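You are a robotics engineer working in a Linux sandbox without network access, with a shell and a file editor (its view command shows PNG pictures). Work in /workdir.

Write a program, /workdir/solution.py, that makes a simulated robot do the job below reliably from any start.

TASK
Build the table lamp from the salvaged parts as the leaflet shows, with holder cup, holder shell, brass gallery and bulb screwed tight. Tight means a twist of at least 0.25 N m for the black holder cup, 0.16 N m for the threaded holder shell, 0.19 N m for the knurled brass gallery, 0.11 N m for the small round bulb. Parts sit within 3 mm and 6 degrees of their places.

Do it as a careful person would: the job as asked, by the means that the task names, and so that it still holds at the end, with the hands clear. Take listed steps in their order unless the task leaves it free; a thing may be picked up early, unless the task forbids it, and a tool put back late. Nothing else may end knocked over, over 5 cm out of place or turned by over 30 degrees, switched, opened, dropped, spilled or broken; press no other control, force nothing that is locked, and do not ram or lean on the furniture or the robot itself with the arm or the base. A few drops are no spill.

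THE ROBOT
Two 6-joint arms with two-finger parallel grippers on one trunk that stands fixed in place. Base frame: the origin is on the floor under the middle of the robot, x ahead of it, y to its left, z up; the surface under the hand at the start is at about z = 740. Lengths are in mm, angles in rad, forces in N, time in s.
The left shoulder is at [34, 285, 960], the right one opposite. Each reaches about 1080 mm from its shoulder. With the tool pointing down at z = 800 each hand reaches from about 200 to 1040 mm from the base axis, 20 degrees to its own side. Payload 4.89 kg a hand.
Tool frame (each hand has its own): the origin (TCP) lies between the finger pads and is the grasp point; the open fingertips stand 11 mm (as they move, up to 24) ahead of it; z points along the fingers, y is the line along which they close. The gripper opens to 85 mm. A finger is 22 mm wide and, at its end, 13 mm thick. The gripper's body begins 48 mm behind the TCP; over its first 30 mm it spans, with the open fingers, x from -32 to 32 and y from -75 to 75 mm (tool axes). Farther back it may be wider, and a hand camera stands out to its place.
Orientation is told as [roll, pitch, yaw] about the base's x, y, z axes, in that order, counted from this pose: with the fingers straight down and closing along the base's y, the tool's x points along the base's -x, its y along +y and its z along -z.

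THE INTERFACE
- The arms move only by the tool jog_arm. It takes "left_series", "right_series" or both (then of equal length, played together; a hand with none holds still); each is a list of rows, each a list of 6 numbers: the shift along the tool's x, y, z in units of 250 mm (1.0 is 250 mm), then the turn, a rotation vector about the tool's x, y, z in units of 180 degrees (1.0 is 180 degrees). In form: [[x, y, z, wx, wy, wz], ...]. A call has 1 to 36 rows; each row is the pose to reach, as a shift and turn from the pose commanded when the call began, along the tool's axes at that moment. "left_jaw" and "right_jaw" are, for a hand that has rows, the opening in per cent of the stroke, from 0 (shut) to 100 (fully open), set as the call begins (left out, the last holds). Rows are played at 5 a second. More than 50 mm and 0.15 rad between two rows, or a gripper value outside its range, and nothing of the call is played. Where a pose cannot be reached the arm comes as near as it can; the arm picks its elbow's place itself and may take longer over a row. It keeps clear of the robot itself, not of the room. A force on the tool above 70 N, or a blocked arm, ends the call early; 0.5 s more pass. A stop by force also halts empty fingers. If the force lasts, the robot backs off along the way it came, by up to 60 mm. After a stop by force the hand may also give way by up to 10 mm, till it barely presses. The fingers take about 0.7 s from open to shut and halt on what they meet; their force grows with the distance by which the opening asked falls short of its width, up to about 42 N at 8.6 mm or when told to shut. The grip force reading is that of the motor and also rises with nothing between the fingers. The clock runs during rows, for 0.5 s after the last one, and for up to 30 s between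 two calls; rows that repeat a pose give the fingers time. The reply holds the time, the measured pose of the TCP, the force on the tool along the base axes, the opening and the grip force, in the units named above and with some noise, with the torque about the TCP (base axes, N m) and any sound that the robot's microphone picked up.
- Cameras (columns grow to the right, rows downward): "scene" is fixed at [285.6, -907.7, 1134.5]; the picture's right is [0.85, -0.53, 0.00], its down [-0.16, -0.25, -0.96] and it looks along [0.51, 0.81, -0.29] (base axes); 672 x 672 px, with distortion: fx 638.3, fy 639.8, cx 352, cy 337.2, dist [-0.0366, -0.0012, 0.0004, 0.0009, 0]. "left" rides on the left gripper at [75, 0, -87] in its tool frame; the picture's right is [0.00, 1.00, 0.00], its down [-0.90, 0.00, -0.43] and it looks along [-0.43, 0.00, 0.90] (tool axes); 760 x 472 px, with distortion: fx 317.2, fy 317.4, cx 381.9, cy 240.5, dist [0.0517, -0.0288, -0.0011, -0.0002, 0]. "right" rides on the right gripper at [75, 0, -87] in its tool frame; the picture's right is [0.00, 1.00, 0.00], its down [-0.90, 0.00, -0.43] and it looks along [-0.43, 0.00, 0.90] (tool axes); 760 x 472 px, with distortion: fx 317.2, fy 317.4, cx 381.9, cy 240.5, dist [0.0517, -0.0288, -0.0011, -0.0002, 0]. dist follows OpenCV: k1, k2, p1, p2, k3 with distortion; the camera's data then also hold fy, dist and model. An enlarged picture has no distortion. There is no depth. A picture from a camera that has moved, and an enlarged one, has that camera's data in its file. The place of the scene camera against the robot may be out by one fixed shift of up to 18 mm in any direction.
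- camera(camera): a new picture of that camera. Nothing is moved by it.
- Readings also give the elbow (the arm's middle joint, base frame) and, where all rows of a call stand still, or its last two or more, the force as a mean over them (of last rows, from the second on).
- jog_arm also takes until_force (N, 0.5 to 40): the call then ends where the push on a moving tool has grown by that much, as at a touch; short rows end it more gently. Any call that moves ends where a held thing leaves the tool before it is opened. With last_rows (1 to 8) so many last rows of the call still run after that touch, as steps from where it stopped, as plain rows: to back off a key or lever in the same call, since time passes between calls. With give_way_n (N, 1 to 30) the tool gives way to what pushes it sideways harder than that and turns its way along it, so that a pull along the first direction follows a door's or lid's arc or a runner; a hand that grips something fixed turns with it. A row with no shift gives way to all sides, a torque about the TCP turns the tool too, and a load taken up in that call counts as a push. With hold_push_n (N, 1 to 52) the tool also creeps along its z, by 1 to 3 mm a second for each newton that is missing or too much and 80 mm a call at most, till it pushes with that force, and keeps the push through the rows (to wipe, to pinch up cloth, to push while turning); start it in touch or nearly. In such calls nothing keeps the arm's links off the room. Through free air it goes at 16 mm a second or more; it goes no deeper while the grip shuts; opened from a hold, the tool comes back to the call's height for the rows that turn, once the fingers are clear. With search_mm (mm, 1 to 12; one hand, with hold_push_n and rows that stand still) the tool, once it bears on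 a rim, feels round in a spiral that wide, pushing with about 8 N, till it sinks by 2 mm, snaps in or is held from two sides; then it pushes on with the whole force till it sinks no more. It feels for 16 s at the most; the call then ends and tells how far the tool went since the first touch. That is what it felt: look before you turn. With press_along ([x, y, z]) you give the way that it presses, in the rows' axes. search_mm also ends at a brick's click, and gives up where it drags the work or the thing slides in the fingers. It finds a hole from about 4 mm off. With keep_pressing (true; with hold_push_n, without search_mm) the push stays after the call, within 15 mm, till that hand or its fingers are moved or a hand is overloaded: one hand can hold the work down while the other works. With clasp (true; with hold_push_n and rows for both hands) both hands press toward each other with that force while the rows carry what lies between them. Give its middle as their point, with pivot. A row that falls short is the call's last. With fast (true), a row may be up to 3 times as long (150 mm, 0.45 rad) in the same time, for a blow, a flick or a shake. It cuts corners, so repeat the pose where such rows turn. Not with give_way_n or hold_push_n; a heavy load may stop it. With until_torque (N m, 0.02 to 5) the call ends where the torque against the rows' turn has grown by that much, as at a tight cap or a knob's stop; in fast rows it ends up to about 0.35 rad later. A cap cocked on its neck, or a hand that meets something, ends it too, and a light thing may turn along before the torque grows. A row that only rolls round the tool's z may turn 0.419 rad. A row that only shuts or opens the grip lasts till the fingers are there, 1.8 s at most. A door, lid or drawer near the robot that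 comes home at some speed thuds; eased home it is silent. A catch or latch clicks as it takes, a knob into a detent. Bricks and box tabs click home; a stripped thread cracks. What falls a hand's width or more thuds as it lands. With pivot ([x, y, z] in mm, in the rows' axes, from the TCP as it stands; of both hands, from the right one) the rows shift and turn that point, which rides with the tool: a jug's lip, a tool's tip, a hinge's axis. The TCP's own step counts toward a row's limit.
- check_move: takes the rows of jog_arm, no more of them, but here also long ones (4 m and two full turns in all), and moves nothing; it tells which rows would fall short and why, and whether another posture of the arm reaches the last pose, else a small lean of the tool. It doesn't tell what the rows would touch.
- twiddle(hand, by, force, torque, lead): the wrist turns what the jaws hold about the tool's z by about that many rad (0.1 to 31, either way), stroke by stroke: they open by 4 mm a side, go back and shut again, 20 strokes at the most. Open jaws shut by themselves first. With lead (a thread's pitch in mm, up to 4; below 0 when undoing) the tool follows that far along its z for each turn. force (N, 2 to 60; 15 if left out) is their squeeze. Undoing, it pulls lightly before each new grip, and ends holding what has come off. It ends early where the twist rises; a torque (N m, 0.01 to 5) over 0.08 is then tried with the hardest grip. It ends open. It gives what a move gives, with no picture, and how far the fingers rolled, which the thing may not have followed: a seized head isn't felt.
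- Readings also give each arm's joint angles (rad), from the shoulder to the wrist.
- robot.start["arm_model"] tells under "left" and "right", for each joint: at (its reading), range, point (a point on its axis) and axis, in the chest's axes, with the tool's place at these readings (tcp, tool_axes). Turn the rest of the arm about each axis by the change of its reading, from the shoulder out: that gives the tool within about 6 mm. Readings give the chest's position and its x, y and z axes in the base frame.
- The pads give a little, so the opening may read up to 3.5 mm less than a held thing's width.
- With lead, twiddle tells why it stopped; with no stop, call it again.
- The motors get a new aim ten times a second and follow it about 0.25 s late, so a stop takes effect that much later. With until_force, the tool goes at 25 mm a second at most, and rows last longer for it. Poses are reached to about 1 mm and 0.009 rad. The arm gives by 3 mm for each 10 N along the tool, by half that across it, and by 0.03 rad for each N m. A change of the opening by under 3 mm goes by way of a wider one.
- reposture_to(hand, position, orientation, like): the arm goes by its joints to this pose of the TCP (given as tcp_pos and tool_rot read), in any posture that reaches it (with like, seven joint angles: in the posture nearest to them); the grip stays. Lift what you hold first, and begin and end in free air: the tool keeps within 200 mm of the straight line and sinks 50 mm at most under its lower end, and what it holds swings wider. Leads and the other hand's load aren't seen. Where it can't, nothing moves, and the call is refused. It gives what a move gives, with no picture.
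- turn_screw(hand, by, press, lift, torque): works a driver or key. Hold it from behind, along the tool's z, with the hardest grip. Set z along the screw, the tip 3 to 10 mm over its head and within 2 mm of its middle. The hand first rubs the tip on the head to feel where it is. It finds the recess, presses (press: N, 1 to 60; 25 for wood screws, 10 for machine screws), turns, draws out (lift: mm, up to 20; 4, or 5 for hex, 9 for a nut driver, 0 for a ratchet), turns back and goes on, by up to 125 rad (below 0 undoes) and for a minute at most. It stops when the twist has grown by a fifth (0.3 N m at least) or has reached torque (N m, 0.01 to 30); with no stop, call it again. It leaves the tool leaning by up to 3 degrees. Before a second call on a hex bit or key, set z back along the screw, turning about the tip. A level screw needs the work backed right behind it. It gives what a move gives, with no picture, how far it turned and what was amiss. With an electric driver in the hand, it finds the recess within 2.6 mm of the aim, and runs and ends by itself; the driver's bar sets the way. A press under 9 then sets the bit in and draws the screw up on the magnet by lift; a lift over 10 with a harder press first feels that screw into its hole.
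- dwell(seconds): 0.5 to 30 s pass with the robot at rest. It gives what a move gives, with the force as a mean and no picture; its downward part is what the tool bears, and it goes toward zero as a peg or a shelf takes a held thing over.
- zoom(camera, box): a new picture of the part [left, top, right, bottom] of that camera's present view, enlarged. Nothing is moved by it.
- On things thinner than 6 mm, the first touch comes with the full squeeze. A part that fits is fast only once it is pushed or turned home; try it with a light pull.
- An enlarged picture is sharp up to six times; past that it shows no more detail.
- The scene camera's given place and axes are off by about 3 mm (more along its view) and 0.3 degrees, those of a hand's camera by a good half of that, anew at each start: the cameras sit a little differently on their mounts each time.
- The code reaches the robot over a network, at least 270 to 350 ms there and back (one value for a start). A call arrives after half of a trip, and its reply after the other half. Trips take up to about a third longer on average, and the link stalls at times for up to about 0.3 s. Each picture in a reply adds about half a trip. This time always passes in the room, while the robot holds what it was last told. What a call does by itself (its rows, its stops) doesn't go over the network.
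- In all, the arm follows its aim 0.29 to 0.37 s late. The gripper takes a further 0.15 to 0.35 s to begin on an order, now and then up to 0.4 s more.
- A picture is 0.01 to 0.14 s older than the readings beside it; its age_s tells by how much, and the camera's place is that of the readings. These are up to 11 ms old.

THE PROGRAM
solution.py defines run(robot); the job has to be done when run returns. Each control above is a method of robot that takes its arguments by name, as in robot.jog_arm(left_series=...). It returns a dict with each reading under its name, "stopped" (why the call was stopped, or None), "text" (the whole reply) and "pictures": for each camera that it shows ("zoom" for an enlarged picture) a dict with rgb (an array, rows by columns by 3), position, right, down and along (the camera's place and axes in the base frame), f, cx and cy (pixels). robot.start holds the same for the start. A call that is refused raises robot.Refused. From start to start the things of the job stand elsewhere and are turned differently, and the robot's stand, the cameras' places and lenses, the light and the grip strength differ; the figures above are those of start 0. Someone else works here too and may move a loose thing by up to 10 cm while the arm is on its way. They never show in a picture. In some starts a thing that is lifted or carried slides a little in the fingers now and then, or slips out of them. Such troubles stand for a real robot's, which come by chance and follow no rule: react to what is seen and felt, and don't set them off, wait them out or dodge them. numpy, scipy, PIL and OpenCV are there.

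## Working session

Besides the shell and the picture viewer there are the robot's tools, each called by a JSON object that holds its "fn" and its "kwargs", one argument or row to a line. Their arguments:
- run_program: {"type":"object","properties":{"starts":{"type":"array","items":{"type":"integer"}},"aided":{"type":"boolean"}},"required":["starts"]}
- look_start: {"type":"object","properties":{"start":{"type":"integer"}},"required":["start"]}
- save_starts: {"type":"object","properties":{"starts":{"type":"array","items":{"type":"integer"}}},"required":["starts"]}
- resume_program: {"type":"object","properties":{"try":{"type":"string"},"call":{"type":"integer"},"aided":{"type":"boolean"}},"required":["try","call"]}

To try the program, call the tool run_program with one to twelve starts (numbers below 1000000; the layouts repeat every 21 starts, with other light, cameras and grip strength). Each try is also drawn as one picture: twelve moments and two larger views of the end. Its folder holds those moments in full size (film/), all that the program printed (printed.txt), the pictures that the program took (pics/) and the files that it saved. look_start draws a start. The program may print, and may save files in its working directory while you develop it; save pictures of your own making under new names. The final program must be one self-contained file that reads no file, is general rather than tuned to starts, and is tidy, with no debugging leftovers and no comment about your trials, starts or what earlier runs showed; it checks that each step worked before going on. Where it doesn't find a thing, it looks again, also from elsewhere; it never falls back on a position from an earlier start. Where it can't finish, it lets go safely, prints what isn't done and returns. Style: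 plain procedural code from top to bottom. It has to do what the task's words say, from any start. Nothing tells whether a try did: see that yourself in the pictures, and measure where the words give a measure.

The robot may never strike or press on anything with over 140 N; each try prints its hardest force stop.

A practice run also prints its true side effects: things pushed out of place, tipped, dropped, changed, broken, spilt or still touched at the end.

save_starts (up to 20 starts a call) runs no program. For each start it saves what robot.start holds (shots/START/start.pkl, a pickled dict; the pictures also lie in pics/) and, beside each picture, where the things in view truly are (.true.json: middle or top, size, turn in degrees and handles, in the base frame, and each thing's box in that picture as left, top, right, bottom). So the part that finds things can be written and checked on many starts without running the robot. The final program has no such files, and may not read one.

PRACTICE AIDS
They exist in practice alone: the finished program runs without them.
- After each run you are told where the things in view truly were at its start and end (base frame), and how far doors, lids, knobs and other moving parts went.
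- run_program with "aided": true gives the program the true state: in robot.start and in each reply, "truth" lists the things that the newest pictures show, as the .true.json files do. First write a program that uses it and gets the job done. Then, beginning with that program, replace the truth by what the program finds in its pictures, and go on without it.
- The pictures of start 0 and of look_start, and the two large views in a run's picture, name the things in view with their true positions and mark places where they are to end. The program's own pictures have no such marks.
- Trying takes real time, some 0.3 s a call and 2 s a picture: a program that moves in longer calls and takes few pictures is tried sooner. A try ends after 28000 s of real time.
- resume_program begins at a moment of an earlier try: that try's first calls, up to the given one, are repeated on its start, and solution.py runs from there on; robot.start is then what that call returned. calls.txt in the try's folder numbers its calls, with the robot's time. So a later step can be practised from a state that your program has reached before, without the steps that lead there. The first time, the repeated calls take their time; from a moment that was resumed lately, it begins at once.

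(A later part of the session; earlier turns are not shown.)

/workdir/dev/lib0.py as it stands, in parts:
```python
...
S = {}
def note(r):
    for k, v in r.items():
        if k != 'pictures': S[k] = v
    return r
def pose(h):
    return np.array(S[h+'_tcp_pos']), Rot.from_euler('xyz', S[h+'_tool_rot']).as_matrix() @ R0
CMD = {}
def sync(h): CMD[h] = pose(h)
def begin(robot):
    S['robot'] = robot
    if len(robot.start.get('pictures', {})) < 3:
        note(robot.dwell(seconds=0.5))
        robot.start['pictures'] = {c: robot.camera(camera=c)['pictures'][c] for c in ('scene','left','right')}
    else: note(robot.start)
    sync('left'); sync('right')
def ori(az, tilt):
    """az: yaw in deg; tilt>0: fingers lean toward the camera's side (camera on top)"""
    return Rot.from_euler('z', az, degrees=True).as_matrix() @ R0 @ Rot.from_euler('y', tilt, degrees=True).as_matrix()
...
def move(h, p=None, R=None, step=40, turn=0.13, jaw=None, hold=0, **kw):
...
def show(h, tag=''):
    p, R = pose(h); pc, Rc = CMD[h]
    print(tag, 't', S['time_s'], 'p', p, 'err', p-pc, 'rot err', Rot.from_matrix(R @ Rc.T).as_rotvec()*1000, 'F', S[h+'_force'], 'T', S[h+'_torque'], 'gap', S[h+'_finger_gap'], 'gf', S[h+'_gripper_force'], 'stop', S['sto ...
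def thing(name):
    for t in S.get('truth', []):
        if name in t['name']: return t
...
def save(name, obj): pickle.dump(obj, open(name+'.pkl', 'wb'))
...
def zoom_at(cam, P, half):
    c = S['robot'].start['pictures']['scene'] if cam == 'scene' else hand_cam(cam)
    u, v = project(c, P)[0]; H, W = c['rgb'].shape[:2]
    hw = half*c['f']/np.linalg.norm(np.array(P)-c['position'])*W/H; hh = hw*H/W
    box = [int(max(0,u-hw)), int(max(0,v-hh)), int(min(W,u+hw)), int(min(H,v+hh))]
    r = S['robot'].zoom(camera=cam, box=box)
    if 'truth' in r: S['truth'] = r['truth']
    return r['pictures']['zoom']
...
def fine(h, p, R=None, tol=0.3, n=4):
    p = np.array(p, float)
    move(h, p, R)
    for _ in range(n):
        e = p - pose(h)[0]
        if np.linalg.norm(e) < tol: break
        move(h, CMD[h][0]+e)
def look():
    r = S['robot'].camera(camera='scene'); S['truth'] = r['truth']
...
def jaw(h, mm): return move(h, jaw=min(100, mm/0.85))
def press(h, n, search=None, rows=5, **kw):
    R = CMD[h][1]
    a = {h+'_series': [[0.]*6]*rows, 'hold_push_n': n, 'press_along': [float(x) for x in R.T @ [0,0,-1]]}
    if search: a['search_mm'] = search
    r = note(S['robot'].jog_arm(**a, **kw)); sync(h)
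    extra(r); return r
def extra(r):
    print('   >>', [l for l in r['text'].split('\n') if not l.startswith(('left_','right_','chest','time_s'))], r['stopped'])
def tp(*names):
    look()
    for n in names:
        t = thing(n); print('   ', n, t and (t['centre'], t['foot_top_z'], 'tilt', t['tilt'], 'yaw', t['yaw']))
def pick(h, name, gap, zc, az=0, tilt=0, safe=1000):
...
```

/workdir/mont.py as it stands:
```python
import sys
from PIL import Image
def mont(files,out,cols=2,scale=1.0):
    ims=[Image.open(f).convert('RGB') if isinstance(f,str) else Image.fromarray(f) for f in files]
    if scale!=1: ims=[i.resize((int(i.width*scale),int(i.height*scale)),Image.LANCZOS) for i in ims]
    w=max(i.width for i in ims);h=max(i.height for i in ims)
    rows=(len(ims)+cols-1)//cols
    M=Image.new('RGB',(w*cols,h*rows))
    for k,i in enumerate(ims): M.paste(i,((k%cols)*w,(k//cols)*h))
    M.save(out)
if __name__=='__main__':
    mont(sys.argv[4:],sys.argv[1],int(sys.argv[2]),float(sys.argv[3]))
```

{"fn": "resume_program", "kwargs": {
  "try": "runs/008_start0",
  "call": 213,
  "aided": true
}}

```text
start 0: the program ran to its end; ended at 558 s after 29 calls; force stops 0; side effects: none; picture: runs/009_start0/film.png
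truly, at the start (base frame, mm): cast iron lamp base middle [823.0, -72.0, 816.0], turned -95.0 degrees; brass foot cup middle [749.0, 319.0, 746.0], turned 39.0 degrees; turned oak barrel middle [665.0, -306.0, 752.0], turned 100.0 degrees; brown reel insulator middle [726.0, 192.0, 754.0], turned -59.0 degrees; white porcelain disc middle [725.0, -197.0, 747.0], turned -7.0 degrees; green glazed ball middle [618.0, -41.0, 754.0], turned 66.0 degrees; brass neck sleeve middle [651.0, -177.0, 747.0], turned -59.0 degrees; porcelain holder insert middle [816.0, -354.0, 753.0], turned -23.0 degrees; cream glass shade middle [701.0, -484.0, 780.0], turned -121.0 degrees; black holder cup middle [778.0, -278.0, 754.0], turned 74.0 degrees; threaded holder shell middle [854.0, 147.0, 759.0], turned -60.0 degrees; knurled brass gallery middle [904.0, -454.0, 748.0], turned 14.0 degrees; small round bulb middle [711.0, -22.0, 776.0], turned 88.0 degrees
truly, at the end (base frame, mm): cast iron lamp base middle [648.0, 93.0, 816.0], turned -94.0 degrees; brass foot cup middle [647.0, 93.0, 768.0], turned 42.0 degrees; turned oak barrel middle [647.0, 93.0, 786.0], turned 83.0 degrees; brown reel insulator middle [646.0, 93.0, 812.0], turned -55.0 degrees; white porcelain disc middle [647.0, 93.0, 833.0], turned -4.0 degrees; green glazed ball middle [645.0, 93.0, 854.0], turned 68.0 degrees; brass neck sleeve middle [646.0, 93.0, 875.0], turned -56.0 degrees; porcelain holder insert middle [816.0, -354.0, 753.0], turned -23.0 degrees; cream glass shade middle [701.0, -484.0, 780.0], turned -121.0 degrees; black holder cup middle [646.0, 93.0, 896.0], turned 43.0 degrees; threaded holder shell middle [854.0, 147.0, 759.0], turned -60.0 degrees; knurled brass gallery middle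 [904.0, -454.0, 748.0], turned 14.0 degrees; small round bulb middle [711.0, -22.0, 776.0], turned 88.0 degrees; wooden bulb stand middle [880.0, 40.0, 751.0], turned -90.0 degrees
0, 902.0], [887.0, 918.0], 'tilt', 2, 'yaw', -70.0)
    base ([646.0, 90.0, 818.0], [739.0, 898.0], 'tilt', 2, 'yaw', -94.0)
pull t 410.7 p [646.3  91.1 917.5] err [-0.5 -0.1 -0.9] rot err [2.31 5.35 0.14] F [7.6, 7.2, 3.0] T [0.22, -0.36, 0.02] gap 39.9 gf 41.3 stop None
   >> ['fingers rolled: 15.359', 'strokes: 6'] None
twiddle t 479.6 p [645.7  92.5 917. ] err [0. 0. 0.] rot err [0. 0. 0.] F [-0.6, 0.0, 0.4] T [0.01, 0.03, 0.02] gap 59.0 gf 0.1 stop None
[0.003, 0.007, -2.161]
    holder cup ([646.0, 93.0, 897.0], [883.0, 912.0], 'tilt', 0, 'yaw', 132.0)
    base ([648.0, 92.0, 816.0], [740.0, 892.0], 'tilt', 0, 'yaw', -93.0)
    sleeve ([646.0, 93.0, 875.0], [868.0, 882.0], 'tilt', 0, 'yaw', -56.0)
   >> ['fingers rolled: 7.557', 'strokes: 5', 'stopped: the twist at the wrist rose to the torque asked for'] the twist at the wrist rose to the torque asked for
twiddle t 529.2 p [645.5  92.3 916.5] err [0. 0. 0.] rot err [0. 0. 0.] F [0.6, -0.6, -0.2] T [-0.01, 0.02, -0.01] gap 59.0 gf 0.1 stop the twist at the wrist rose to the torque asked for
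[0.007, -0.026, 0.599]
    holder cup ([646.0, 93.0, 896.0], [882.0, 911.0], 'tilt', 0, 'yaw', 50.0)
    base ([648.0, 92.0, 816.0], [740.0, 892.0], 'tilt', 0, 'yaw', -94.0)
    sleeve ([646.0, 93.0, 875.0], [868.0, 882.0], 'tilt', 0, 'yaw', -56.0)
   >> ['fingers rolled: 0.0', 'strokes: 2', 'stopped: the twist at the wrist rose to the torque asked for'] the twist at the wrist rose to the torque asked for
twiddle t 543.0 p [645.5  92.4 916.8] err [0. 0. 0.] rot err [0. 0. 0.] F [-0.5, -0.2, 0.4] T [0.0, -0.01, 0.0] gap 59.0 gf 0.2 stop the twist at the wrist rose to the torque asked for
[0.005, -0.026, 0.536]
    holder cup ([646.0, 93.0, 896.0], [882.0, 911.0], 'tilt', 0, 'yaw', 45.0)
    base ([648.0, 92.0, 816.0], [740.0, 892.0], 'tilt', 0, 'yaw', -94.0)
    sleeve ([646.0, 93.0, 875.0], [868.0, 882.0], 'tilt', 0, 'yaw', -56.0)
   >> ['fingers rolled: 0.0', 'strokes: 2', 'stopped: the twist at the wrist rose to the torque asked for'] the twist at the wrist rose to the torque asked for
twiddle t 557.2 p [645.6  92.5 917. ] err [0. 0. 0.] rot err [0. 0. 0.] F [0.2, 0.4, 0.7] T [-0.02, 0.0, -0.01] gap 59.0 gf 0.0 stop the twist at the wrist rose to the torque asked for
[0.004, -0.028, 0.514]
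    holder cup ([646.0, 93.0, 896.0], [882.0, 911.0], 'tilt', 0, 'yaw', 43.0)
    base ([648.0, 93.0, 816.0], [740.0, 892.0], 'tilt', 0, 'yaw', -94.0)
    sleeve ([646.0, 93.0, 875.0], [868.0, 882.0], 'tilt', 0, 'yaw', -56.0)
```

```bash
cd /workdir; cut -c1-330 runs/009_start0/printed.txt | head -32; tail -32 runs/009_start0/calls.txt | tr '\n' ';'
```

```text
touch t 385.5 p [650.   90.3 920.8] err [0. 0. 0.] rot err [0. 0. 0.] F [0.7, 0.2, 0.3] T [0.03, 0.0, 0.0] gap 39.9 gf 41.4 stop stopped in row 5 (right hand): the force on the tool changed by as much as was asked; the commanded pose now lies on the row's line, as far along as the tool got
    holder cup ([657.0, 90.0, 906.0], [891.0, 921.0], 'tilt', 1, 'yaw', 75.0)
   >> ["right joints allow a turn about the tool's z of: [2.443, -3.491]", 'the right tool went since the first touch: [-7.4, -0.8, -5.9]', 'stopped in row 5 (right hand): it sank and bears again, or is held from two sides; the commanded pose is now the measured one'] stopped in row 5 (right hand): it sank and bears again, or is
search t 400.0 p [643.3  90.2 915.2] err [0. 0. 0.] rot err [0. 0. 0.] F [0.4, 0.3, -0.9] T [-0.07, 0.04, -0.01] gap 39.9 gf 41.4 stop stopped in row 5 (right hand): it sank and bears again, or is held from two sides; the commanded pose is now the measured one
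    holder cup ([650.0, 90.0, 900.0], [886.0, 915.0], 'tilt', 0, 'yaw', 74.0)
   >> ["right joints allow a turn about the tool's z of: [1.396, -4.538]"] None
turn t 402.5 p [644.8  93.1 915.9] err [0. 0. 0.] rot err [0. 0. 0.] F [5.3, 8.2, 5.9] T [0.06, -0.08, 0.09] gap 39.9 gf 41.4 stop None
    holder cup ([648.0, 88.0, 901.0], [886.0, 916.0], 'tilt', 1, 'yaw', 17.0)
    base ([651.0, 89.0, 817.0], [740.0, 894.0], 'tilt', 1, 'yaw', -97.0)
   >> ["right joints allow a turn about the tool's z of: [0.524, -5.585]"] None
turn t 404.8 p [647.6  91.9 917.2] err [0. 0. 0.] rot err [0. 0. 0.] F [10.1, 6.5, 8.0] T [0.11, -0.52, 0.07] gap 39.9 gf 40.8 stop None
    holder cup ([645.0, 86.0, 902.0], [887.0, 918.0], 'tilt', 2, 'yaw', -40.0)
    base ([649.0, 88.0, 818.0], [739.0, 897.0], 'tilt', 2, 'yaw', -97.0)
   >> ['right hand out of reach, approached as far as the arm can: row 3 (row 3: joint 6 at its end (1 is at the shoulder); short by 0.0 mm and 0.227 rad)', "right joints allow a turn about the tool's z of: [0.0, -6.109]"] None
turn t 406.9 p [646.8  91.2 917.4] err [0. 0. 0.] rot err [0. 0. 0.] F [8.9, 6.9, 4.7] T [0.09, -0.43, 0.05] gap 39.9 gf 41.4 stop None
    holder cup ([642.0, 88.0, 902.0], [887.0, 918.0], 'tilt', 2, 'yaw', -70.0)
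    base ([647.0, 90.0, 819.0], [739.0, 898.0], 'tilt', 2, 'yaw', -94.0)
pull t 408.9 p [646.4  91.7 917.4] err [-0.4  0.5 -2. ] rot err [-0.13  3.6   0.05] F [7.5, 4.9, 1.6] T [0.09, -0.41, 0.06] gap 39.9 gf 41.5 stop None
    holder cup ([642.0, 88.0, 902.0], [887.0, 918.0], 'tilt', 2, 'yaw', -70.0)
    base ([646.0, 90.0, 818.0], [739.0, 898.0], 'tilt', 2, 'yaw', -94.0)
pull t 410.7 p [646.3  91.1 917.5] err [-0.5 -0.1 -0.9] rot err [2.31 5.35 0.14] F [7.6, 7.2, 3.0] T [0.22, -0.36, 0.02] gap 39.9 gf 41.3 stop None
   >> ['fingers rolled: 15.359', 'strokes: 6'] None
twiddle t 479.6 p [645.7  92.5 917. ] err [0. 0. 0.] rot err [0. 0. 0.] F [-0.6, 0.0, 0.4] T [0.01, 0.03, 0.02] gap 59.0 gf 0.1 stop None
[0.003, 0.007, -2.161]
    holder cup ([646.0, 93.0, 897.0], [883.0, 912.0], 'tilt', 0, 'yaw', 132.0)
    base ([648.0, 92.0, 816.0], [740.0, 892.0], 'tilt', 0, 'yaw', -93.0)
    sleeve ([646.0, 93.0, 875.0], [868.0, 882.0], 'tilt', 0, 'yaw', -56.0)
   >> ['fingers rolled: 7.557', 'strokes: 5', 'stopped: the twist at the wrist rose to the torque asked for'] the twist at the wrist rose to the torque asked for
twiddle t 529.2 p [645.5  92.3 916.5] err [0. 0. 0.] rot err [0. 0. 0.] F [0.6, -0.6, -0.2] T [-0.01, 0.02, -0.01] gap 59.0 gf 0.1 stop the twist at the wrist rose to the torque asked for
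[0.007, -0.026, 0.599]
    holder cup ([646.0, 93.0, 896.0], [882.0, 911.0], 'tilt', 0, 'yaw', 50.0)
    base ([648.0, 92.0, 816.0], [740.0, 892.0], 'tilt', 0, 'yaw', -94.0)
211 374.6 s jog_arm;212 375.8 s jog_arm;213 377.0 s jog_arm;214 378.3 s dwell;215 378.7 s camera;216 379.2 s camera;217 379.8 s camera;218 381.2 s jog_arm;219 382.4 s jog_arm;220 383.6 s jog_arm;221 385.5 s jog_arm;222 385.8 s camera;223 400.0 s jog_arm;224 400.4 s camera;225 402.5 s jog_arm;226 402.8 s camera;227 404.8 s jog_arm;228 405.2 s camera;229 406.9 s jog_arm;230 407.3 s camera;231 408.9 s jog_arm;232 409.3 s camera;233 410.7 s jog_arm;234 479.6 s twiddle;235 479.9 s camera;236 529.2 s twiddle;237 529.6 s camera;238 543.0 s twiddle;239 543.3 s camera;240 557.2 s twiddle;241 557.5 s camera;242 558.1 s zoom;
```

```bash
cd /workdir; cat >> dev/lib0.py <<'EOF'
def twiddle(h, **kw):
    t=time.time(); r = note(S['robot'].twiddle(hand=h, **kw)); sync(h); extra(r); show(h, 'twiddle %.0f s real'%(time.time()-t)); print(S[h+'_tool_rot']); return r
def park(h):
    move(h, CMD[h][0]*[1,1,0]+[0,0,1100]); move(h, [600,400 if h=='left' else -400,1100], ori(0,0))
def inhand(h, name):
    look(); t = thing(name); p, R = pose(h)
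    return R.T @ (np.array([t['centre'][0], t['centre'][1], t['foot_top_z'][0]]) - p)
def spin(h, ang, jaw=None, wait=0, **kw):
    n = int(np.ceil(abs(ang)/0.41))
    rows = [[0.]*6]*wait + [[0,0,0,0,0,ang*k/n/np.pi] for k in range(1,n+1)]
    a = {h+'_series': rows}
    if jaw is not None: a[h+'_jaw'] = jaw
    t=time.time(); r = note(S['robot'].jog_arm(**a, **kw)); sync(h); show(h, 'spin %.1f (%.0f s real)'%(ang,time.time()-t)); return r
def room(h): return S[h+" joints allow a turn about the tool's z of"]
EOF
cat > dev/e7.py <<'EOF'
def onto(h, name, lamp, ztop, az=0):
    R = ori(az,0)
    move(h, [lamp[0],lamp[1],CMD[h][0][2]], R)
    off = inhand(h, name); print('in hand', off)
    fine(h, np.array([lamp[0],lamp[1],ztop+4])-R@off, tol=0.8)
    move(h, CMD[h][0]+[0,0,-40], step=3, until_force=3); show(h, 'touch'); tp(name)
    press(h, 8, 4); show(h, 'search'); tp(name)
def screw(h, name, gap, torque, lamp, n=14):
    for k in range(n):
        a = room(h)[0]-0.1
        r = spin(h, a, hold_push_n=5, until_torque=torque, give_way_n=2) if k%2 else spin(h, a, hold_push_n=5, until_torque=torque)
        tp(name, 'base')
        if r['stopped']: break
        spin(h, room(h)[1]+0.1, jaw=(gap+10)/.85, wait=4)
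        move(h, [lamp[0],lamp[1],CMD[h][0][2]], jaw=None); jaw(h, 0); show(h,'regrip')
    jaw(h, gap+12)
def run(robot):
    begin(robot); look()
    h = 'right'; lamp = thing('holder cup')['centre']
    move(h, CMD[h][0]+[0,0,80]); move(h, None, ori(0,0))
    pick(h, 'insert', 30, 17, safe=1020); onto(h, 'insert', lamp, 911); zoom_at('scene', [650,90,910], 60); jaw(h, 42); tp('insert')
    park(h); h = 'left'; look()
    pick(h, 'shell', 40, 16, safe=1020); onto(h, 'shell', lamp, 920, az=150); zoom_at('scene', [650,90,910], 60)
    screw(h, 'shell', 40, 0.24, lamp); park(h);  zoom_at('scene', [650,90,910], 60)
    h = 'right'; look()
    pick(h, 'gallery', 58, 2, safe=1020); onto(h, 'gallery', lamp, 945, az=150); zoom_at('scene', [650,90,930], 60)
    screw(h, 'gallery', 58, 0.28, lamp); park(h);  zoom_at('scene', [650,90,930], 60)
    h = 'left'; look()
    pick(h, 'bulb', 45, 36, safe=1080); onto(h, 'bulb', lamp, 945, az=150); zoom_at('scene', [650,90,950], 60)
    screw(h, 'bulb', 45, 0.17, lamp); park(h);  zoom_at('scene', [650,90,950], 60)
    h = 'right'; look()
    pick(h, 'shade', 58, 55, safe=1130)
    R = ori(0,0); move(h, [lamp[0],lamp[1],CMD[h][0][2]], R); off = inhand(h, 'shade')
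    fine(h, np.array([lamp[0],lamp[1],1000])-R@off, tol=0.8)
    move(h, CMD[h][0]+[0,0,-90], step=5, until_force=4); show(h, 'touch'); tp('shade')
    press(h, 5, 3); show(h, 'search'); tp('shade'); jaw(h, 75); park(h); zoom_at('scene', [650,90,950], 70)
EOF
cat dev/lib0.py dev/e7.py > solution.py
```

```text
(no output)
```

{"fn": "resume_program", "kwargs": {
  "try": "runs/009_start0",
  "call": 237,
  "aided": true
}}

```text
start 0: the program ran to its end; ended at 906 s after 175 calls; force stops 0; side effects: none; picture: runs/010_start0/film.png
truly, at the start (base frame, mm): cast iron lamp base middle [823.0, -72.0, 816.0], turned -95.0 degrees; brass foot cup middle [749.0, 319.0, 746.0], turned 39.0 degrees; turned oak barrel middle [665.0, -306.0, 752.0], turned 100.0 degrees; brown reel insulator middle [726.0, 192.0, 754.0], turned -59.0 degrees; white porcelain disc middle [725.0, -197.0, 747.0], turned -7.0 degrees; green glazed ball middle [618.0, -41.0, 754.0], turned 66.0 degrees; brass neck sleeve middle [651.0, -177.0, 747.0], turned -59.0 degrees; porcelain holder insert middle [816.0, -354.0, 753.0], turned -23.0 degrees; cream glass shade middle [701.0, -484.0, 780.0], turned -121.0 degrees; black holder cup middle [778.0, -278.0, 754.0], turned 74.0 degrees; threaded holder shell middle [854.0, 147.0, 759.0], turned -60.0 degrees; knurled brass gallery middle [904.0, -454.0, 748.0], turned 14.0 degrees; small round bulb middle [711.0, -22.0, 776.0], turned 88.0 degrees
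truly, at the end (base frame, mm): cast iron lamp base middle [652.0, 96.0, 816.0], turned -119.0 degrees; brass foot cup middle [651.0, 96.0, 768.0], turned 17.0 degrees; turned oak barrel middle [651.0, 97.0, 786.0], turned 58.0 degrees; brown reel insulator middle [651.0, 97.0, 812.0], turned -81.0 degrees; white porcelain disc middle [651.0, 97.0, 833.0], turned -30.0 degrees; green glazed ball middle [650.0, 97.0, 854.0], turned 43.0 degrees; brass neck sleeve middle [650.0, 97.0, 875.0], turned -81.0 degrees; cream glass shade middle [650.0, 96.0, 969.0], turned -121.0 degrees; black holder cup middle [650.0, 97.0, 896.0], turned 14.0 degrees; threaded holder shell middle [650.0, 97.0, 923.0], turned 54.0 degrees; knurled brass gallery middle [650.0, 97.0, 927.0], turned -50.0 degrees; small round bulb middle [650.0, 97.0, 957.0], turned 167.0 degrees
. 0.] F [-0.2, 0.4, 0.4] T [-0.03, -0.02, 0.0] gap 55.1 gf 0.2 stop None
regrip t 834.9 p [646.7  93.2 981.9] err [ 0.7  0.2 -0.2] rot err [ 0.87 -0.49 -2.  ] F [0.9, 3.3, 0.6] T [0.0, 0.01, 0.01] gap 44.3 gf 41.6 stop None
spin 5.8 (14 s real) t 839.4 p [643.2  97.2 980. ] err [0. 0. 0.] rot err [0. 0. 0.] F [6.5, -2.1, 5.2] T [0.18, 0.09, 0.03] gap 44.3 gf 41.6 stop None
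    bulb ([638.0, 97.0, 959.0], [922.0, 996.0], 'tilt', 1, 'yaw', -71.0)
    base ([643.0, 95.0, 817.0], [740.0, 894.0], 'tilt', 1, 'yaw', -113.0)
spin -5.8 (9 s real) t 846.1 p [642.1  96.9 978.2] err [0. 0. 0.] rot err [0. 0. 0.] F [0.5, -1.0, 0.5] T [-0.02, 0.0, -0.01] gap 55.1 gf 0.1 stop None
regrip t 849.5 p [645.8  93.1 977.5] err [-0.2  0.1 -0.7] rot err [ 0.  0. -3.] F [-0.1, 0.2, -0.3] T [0.06, -0.01, -0.01] gap 44.6 gf 41.8 stop None
spin 5.8 (9 s real) t 851.9 p [645.5  93.7 976.6] err [0. 0. 0.] rot err [0. 0. 0.] F [4.9, 1.4, -0.3] T [0.09, -0.16, -0.03] gap 44.6 gf 41.6 stop stopped in row 7 (left hand): the torque grew by the amount asked; the commanded pose is now the measured one
    bulb ([649.0, 96.0, 957.0], [921.0, 994.0], 'tilt', 1, 'yaw', 167.0)
    base ([652.0, 95.0, 816.0], [740.0, 893.0], 'tilt', 1, 'yaw', -119.0)
picked shade t 874.0 p [ 701.4 -485.   814.8] err [ 7.7   2.1  -4.64] rot err [ 7.02 -3.96 12.01] F [-0.7, 1.0, 0.5] T [0.0, -0.02, 0.02] gap 57.8 gf 41.6 stop None
touch t 891.8 p [ 647.    94.1 1010.4] err [0. 0. 0.] rot err [0. 0. 0.] F [0.1, 0.1, 0.9] T [0.04, -0.05, 0.03] gap 57.8 gf 41.3 stop stopped in row 16 (right hand): the force on the tool changed by as much as was asked; the commanded pose now lies on the row's line, as far along as the tool got
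    shade ([647.0, 94.0, 976.0], [936.0, 1016.0], 'tilt', 0, 'yaw', -121.0)
   >> ["right joints allow a turn about the tool's z of: [2.443, -3.491]", 'the right tool went since the first touch: [2.3, 1.7, -6.8]', 'stopped in row 5 (right hand): it sank and bears again, or is held from two sides; the commanded pose is now the measured one'] stopped in row 5 (right hand): it sank and bears again, or is held from two sides; the commanded pose is now the measured one
search t 897.4 p [ 649.4   95.5 1003.4] err [0. 0. 0.] rot err [0. 0. 0.] F [-0.2, 0.9, 1.9] T [0.01, 0.05, 0.03] gap 57.8 gf 41.5 stop stopped in row 5 (right hand): it sank and bears again, or is held from two sides; the commanded pose is now the measured one
    shade ([649.0, 96.0, 969.0], [928.0, 1009.0], 'tilt', 0, 'yaw', -121.0)
```

```bash
cd /workdir; cat runs/010_start0/printed.txt | sed -e 's/err \[0. 0. 0.\] rot err \[0. 0. 0.\]//' -e 's/rot err \[[^]]*\]//' -e 's/; the commanded pose.*//' -e "s/\"[a-z]* joints allow[^\"]*\",//" | cut -c1-200 | grep -v '^regrip' | grep -v '^spin -' | head -85; P=runs/010_start0/pics; python3 mont.py /tmp/a.png 4 0.65 $(ls $P/*zoom.png | tail -8)
```

```text
picked insert t 550.9 p [ 816.3 -354.3  781.2] err [0.7  0.9  0.97]  F [0.7, -0.6, 1.4] T [0.04, -0.02, 0.0] gap 30.1 gf 41.8 stop None
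in hand [ 1.    0.48 41.  ]
touch t 561.3 p [648.7  91.3 951.5]  F [-1.4, 1.4, 0.0] T [0.04, 0.01, 0.0] gap 30.1 gf 41.5 stop stopped in row 4 (right hand): the force on the tool changed by as much as was asked
    insert ([648.0, 91.0, 923.0], [910.0, 937.0], 'tilt', 0, 'yaw', -23.0)
   >> [ 'the right tool went since the first touch: [-0.5, 0.1, -15.9]', 'stopped in row 5 (right hand): it sank and bears again, or is held from two sides
search t 565.7 p [647.4  92.  934.3]  F [-0.1, -0.2, -0.6] T [-0.03, 0.0, 0.01] gap 30.1 gf 41.4 stop stopped in row 5 (right hand): it sank and bears again, or is held from two sides
    insert ([646.0, 92.0, 906.0], [893.0, 919.0], 'tilt', 0, 'yaw', -23.0)
    insert ([646.0, 92.0, 905.0], [892.0, 918.0], 'tilt', 0, 'yaw', -23.0)
picked shell t 589.6 p [853.5 146.1 777.9] err [-0.1  -0.1  -1.23]  F [-0.6, 0.0, 0.7] T [0.03, 0.01, 0.0] gap 40.9 gf 41.2 stop None
in hand [-0.81 -0.05 37.5 ]
touch t 603.8 p [646.6  92.5 946.7]  F [0.1, -0.4, -0.1] T [-0.04, 0.08, -0.02] gap 40.9 gf 41.1 stop stopped in row 7 (left hand): the force on the tool changed by as much as was asked
    shell ([646.0, 93.0, 928.0], [909.0, 947.0], 'tilt', 0, 'yaw', 90.0)
   >> [ 'the left tool went since the first touch: [0.3, 0.8, 0.0]'] None
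search t 621.9 p [646.9  93.2 946.7]  F [-2.7, 4.8, 9.3] T [-0.2, 0.09, 0.02] gap 40.9 gf 41.6 stop None
    shell ([647.0, 93.0, 928.0], [909.0, 947.0], 'tilt', 0, 'yaw', 90.0)
spin 5.8 (15 s real) t 627.5 p [647.2  93.4 945.3]  F [-2.4, 3.9, 4.0] T [-0.02, 0.04, -0.01] gap 40.9 gf 41.3 stop None
    shell ([647.0, 93.0, 926.0], [907.0, 946.0], 'tilt', 0, 'yaw', 116.0)
    base ([649.0, 93.0, 816.0], [740.0, 892.0], 'tilt', 0, 'yaw', -93.0)
spin 5.8 (21 s real) t 641.7 p [645.8  93.3 942.3]  F [-4.4, 1.7, 4.6] T [-0.13, 0.19, 0.02] gap 40.6 gf 41.5 stop None
    shell ([647.0, 93.0, 925.0], [906.0, 944.0], 'tilt', 0, 'yaw', 141.0)
    base ([649.0, 93.0, 816.0], [740.0, 892.0], 'tilt', 0, 'yaw', -93.0)
spin 5.8 (24 s real) t 655.9 p [647.2  93.2 941. ]  F [0.4, 2.5, 6.7] T [-0.16, -0.11, 0.05] gap 40.2 gf 41.4 stop None
    shell ([647.0, 93.0, 924.0], [905.0, 943.0], 'tilt', 0, 'yaw', 167.0)
    base ([649.0, 93.0, 816.0], [740.0, 892.0], 'tilt', 0, 'yaw', -93.0)
spin 5.8 (11 s real) t 667.0 p [646.5  93.3 940.9]  F [0.5, 0.5, 1.1] T [-0.03, -0.04, -0.26] gap 40.0 gf 42.0 stop stopped in row 5 (left hand): the torque grew by the amount asked
    shell ([647.0, 93.0, 923.0], [904.0, 942.0], 'tilt', 0, 'yaw', 93.0)
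    base ([649.0, 93.0, 816.0], [740.0, 892.0], 'tilt', 0, 'yaw', -93.0)
picked gallery t 690.9 p [ 903.7 -454.1  762. ] err [-3.2   0.5  -1.04]  F [-0.2, 0.7, 2.4] T [0.01, 0.0, -0.02] gap 57.4 gf 41.2 stop None
in hand [-0.88 -0.43 22.  ]
touch t 704.6 p [647.1  92.9 947. ]  F [1.1, 0.1, -0.7] T [-0.01, -0.01, -0.01] gap 57.4 gf 41.1 stop stopped in row 10 (right hand): the force on the tool changed by as much as was asked
    gallery ([647.0, 93.0, 933.0], [925.0, 942.0], 'tilt', 0, 'yaw', 164.0)
   >> [ 'the right tool went since the first touch: [2.9, -0.2, 0.7]'] None
search t 722.7 p [649.9  93.  947.4]  F [-11.0, 0.0, 10.6] T [-0.04, 0.31, -0.01] gap 57.4 gf 41.2 stop None
    gallery ([649.0, 93.0, 934.0], [925.0, 943.0], 'tilt', 1, 'yaw', 164.0)
spin 5.0 (16 s real) t 727.6 p [653.5  94.5 945.8]  F [1.3, 7.9, 4.7] T [0.2, 0.08, 0.03] gap 57.4 gf 41.1 stop None
    gallery ([653.0, 94.0, 932.0], [923.0, 941.0], 'tilt', 1, 'yaw', -121.0)
    base ([656.0, 95.0, 817.0], [740.0, 894.0], 'tilt', 1, 'yaw', -102.0)
spin 5.8 (13 s real) t 742.5 p [651.   95.7 946.6]  F [-6.6, -3.3, 5.5] T [0.01, -0.01, 0.05] gap 57.6 gf 41.7 stop None
    gallery ([657.0, 103.0, 933.0], [922.0, 944.0], 'tilt', 4, 'yaw', -39.0)
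    base ([653.0, 99.0, 819.0], [738.0, 901.0], 'tilt', 3, 'yaw', -110.0)
spin 5.8 (15 s real) t 757.2 p [643.1  92.9 943.1]  F [-7.1, -1.0, 4.9] T [-0.01, -0.04, 0.04] gap 58.1 gf 41.7 stop None
    gallery ([644.0, 95.0, 928.0], [919.0, 937.0], 'tilt', 1, 'yaw', -1.0)
    base ([644.0, 94.0, 817.0], [740.0, 894.0], 'tilt', 1, 'yaw', -109.0)
spin 5.8 (6 s real) t 769.2 p [645.5  94.4 940.7]  F [-0.3, 0.6, -0.1] T [-0.22, 0.0, -0.26] gap 57.8 gf 41.6 stop stopped in row 3 (right hand): the torque grew by the amount asked
    gallery ([641.0, 95.0, 927.0], [919.0, 936.0], 'tilt', 0, 'yaw', -30.0)
    base ([643.0, 94.0, 816.0], [740.0, 892.0], 'tilt', 0, 'yaw', -110.0)
picked bulb t 793.9 p [710.6 -22.1 797.5] err [0.2  1.2  1.02]  F [0.0, 0.4, 2.4] T [0.0, 0.02, -0.04] gap 44.4 gf 41.4 stop None
in hand [ 0.3   0.24 58.2 ]
touch t 810.4 p [646.8  94.2 997. ]  F [-0.9, 0.2, -0.1] T [0.05, 0.04, 0.01] gap 44.4 gf 41.0 stop stopped in row 6 (left hand): the force on the tool changed by as much as was asked
    bulb ([647.0, 94.0, 975.0], [939.0, 1012.0], 'tilt', 1, 'yaw', -122.0)
   >> [ 'the left tool went since the first touch: [-1.9, -1.0, -9.8]', 'stopped in row 5 (left hand): it sank and bears again, or is held from two sides
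search t 819.0 p [644.8  93.1 986.8]  F [-0.9, 0.2, 0.6] T [0.01, 0.02, -0.02] gap 44.4 gf 41.2 stop stopped in row 5 (left hand): it sank and bears again, or is held from two sides
    bulb ([644.0, 94.0, 965.0], [927.0, 1003.0], 'tilt', 5, 'yaw', -122.0)
spin 5.8 (14 s real) t 824.6 p [643.8  94.8 983.2]  F [-5.1, 6.0, 2.8] T [0.29, 0.09, 0.06] gap 44.4 gf 41.3 stop None
    bulb ([644.0, 95.0, 962.0], [925.0, 998.0], 'tilt', 1, 'yaw', -97.0)
    base ([645.0, 95.0, 816.0], [740.0, 893.0], 'tilt', 0, 'yaw', -111.0)
spin 5.8 (14 s real) t 839.4 p [643.2  97.2 980. ]  F [6.5, -2.1, 5.2] T [0.18, 0.09, 0.03] gap 44.3 gf 41.6 stop None
    bulb ([638.0, 97.0, 959.0], [922.0, 996.0], 'tilt', 1, 'yaw', -71.0)
    base ([643.0, 95.0, 817.0], [740.0, 894.0], 'tilt', 1, 'yaw', -113.0)
spin 5.8 (9 s real) t 851.9 p [645.5  93.7 976.6]  F [4.9, 1.4, -0.3] T [0.09, -0.16, -0.03] gap 44.6 gf 41.6 stop stopped in row 7 (left hand): the torque grew by the amount asked
    bulb ([649.0, 96.0, 957.0], [921.0, 994.0], 'tilt', 1, 'yaw', 167.0)
    base ([652.0, 95.0, 816.0], [740.0, 893.0], 'tilt', 1, 'yaw', -119.0)
picked shade t 874.0 p [ 701.4 -485.   814.8] err [ 7.7   2.1  -4.64]  F [-0.7, 1.0, 0.5] T [0.0, -0.02, 0.02] gap 57.8 gf 41.6 stop None
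touch t 891.8 p [ 647.    94.1 1010.4]  F [0.1, 0.1, 0.9] T [0.04, -0.05, 0.03] gap 57.8 gf 41.3 stop stopped in row 16 (right hand): the force on the tool changed by as much as was asked
    shade ([647.0, 94.0, 976.0], [936.0, 1016.0], 'tilt', 0, 'yaw', -121.0)
   >> [ 'the right tool went since the first touch: [2.3, 1.7, -6.8]', 'stopped in row 5 (right hand): it sank and bears again, or is held from two sides
search t 897.4 p [ 649.4   95.5 1003.4]  F [-0.2, 0.9, 1.9] T [0.01, 0.05, 0.03] gap 57.8 gf 41.5 stop stopped in row 5 (right hand): it sank and bears again, or is held from two sides
    shade ([649.0, 96.0, 969.0], [928.0, 1009.0], 'tilt', 0, 'yaw', -121.0)
```

View /tmp/a.png

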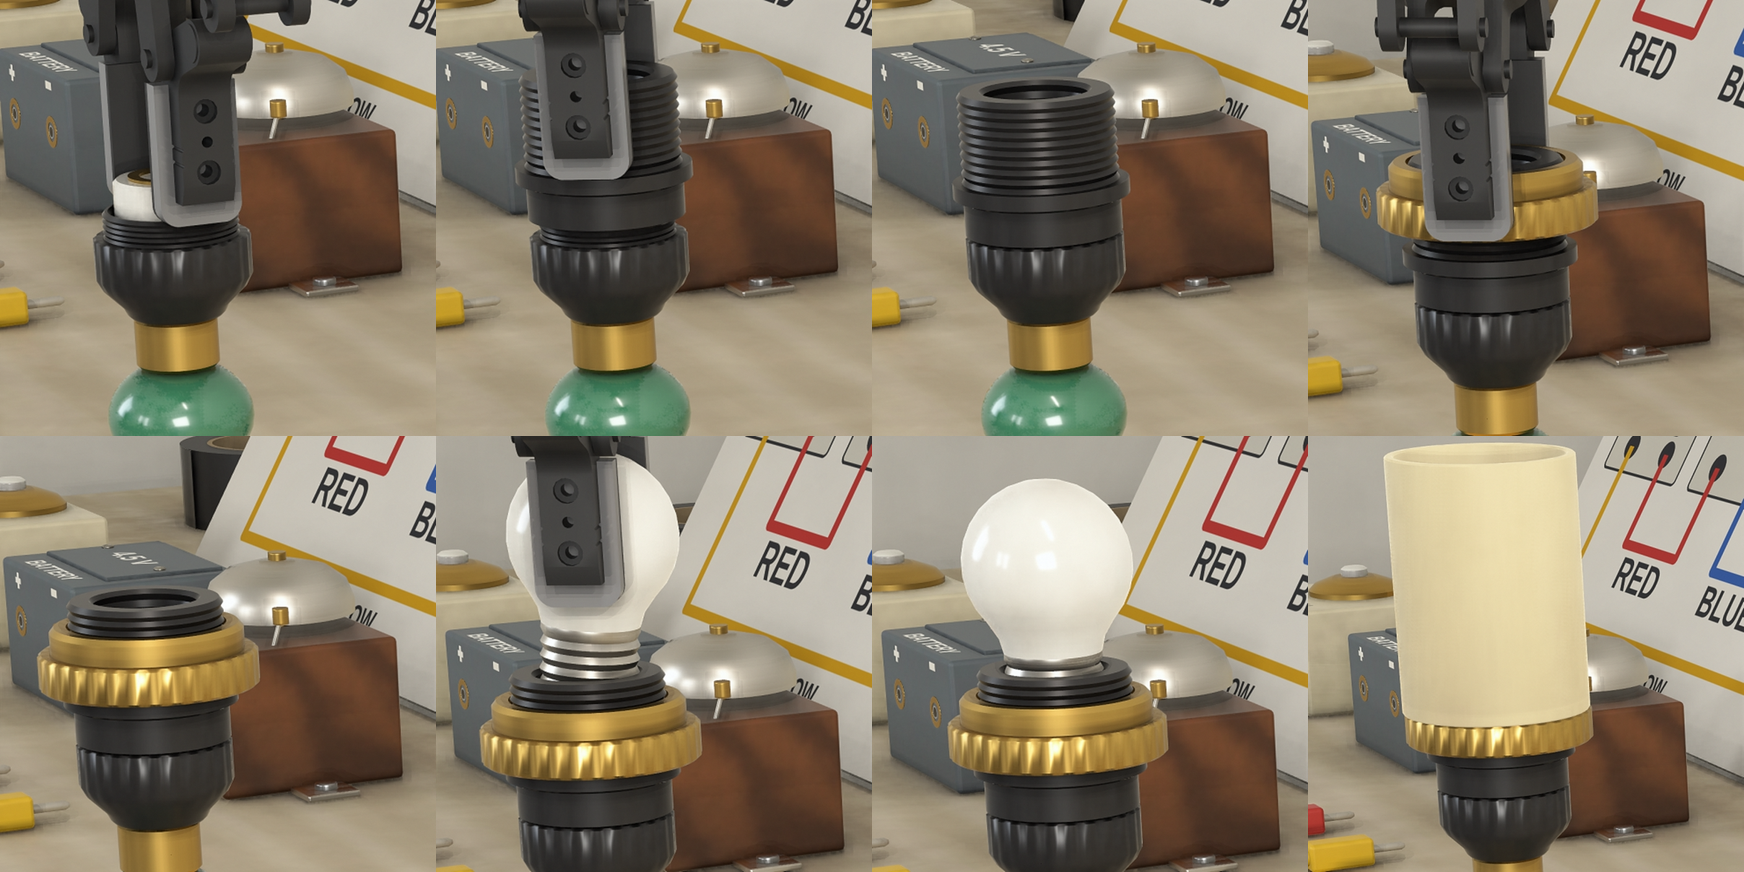

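```bash
cd /workdir; cat > dev/e8.py <<'EOF'
def run(robot):
    begin(robot); out = []
    def snap(h, zoom=None):
        r = robot.camera(camera=h) if zoom is None else robot.zoom(camera=h, box=zoom)
        pic = r['pictures'][h if zoom is None else 'zoom']; pic['hand'] = h; pic['pose'] = pose(h); pic['truth'] = r['truth']; pic['joints'] = S[h+'_joint angles']; out.append(pic)
    for h, s in (('left', 1), ('right', -1)):
        move(h, [620, s*400, 1050], ori(0,0), step=48)
    for h, s in (('left', 1), ('right', -1)):
        for (x,y,z,az,t) in ((620,350,1050,0,0),(620,100,1050,0,0),(760,100,1030,125,30),(800,350,1030,140,35),(700,300,1000,-100,25)):
            move(h, [x, s*y, z], ori(az*s, t), step=48, turn=0.148) if az > -50 else (move(h, [x, s*y, z], ori(20*s,10), step=48, turn=0.148), move(h, [x, s*y, z], ori(az*s, t), step=48, turn=0.148))
            move(h, hold=1); show(h); snap(h)
        move(h, [560, s*420, 1050], ori(0,0), step=48, turn=0.148)
    save('survey', out)
EOF
cat dev/lib0.py dev/e8.py > solution.py
```

```text
(no output)
```

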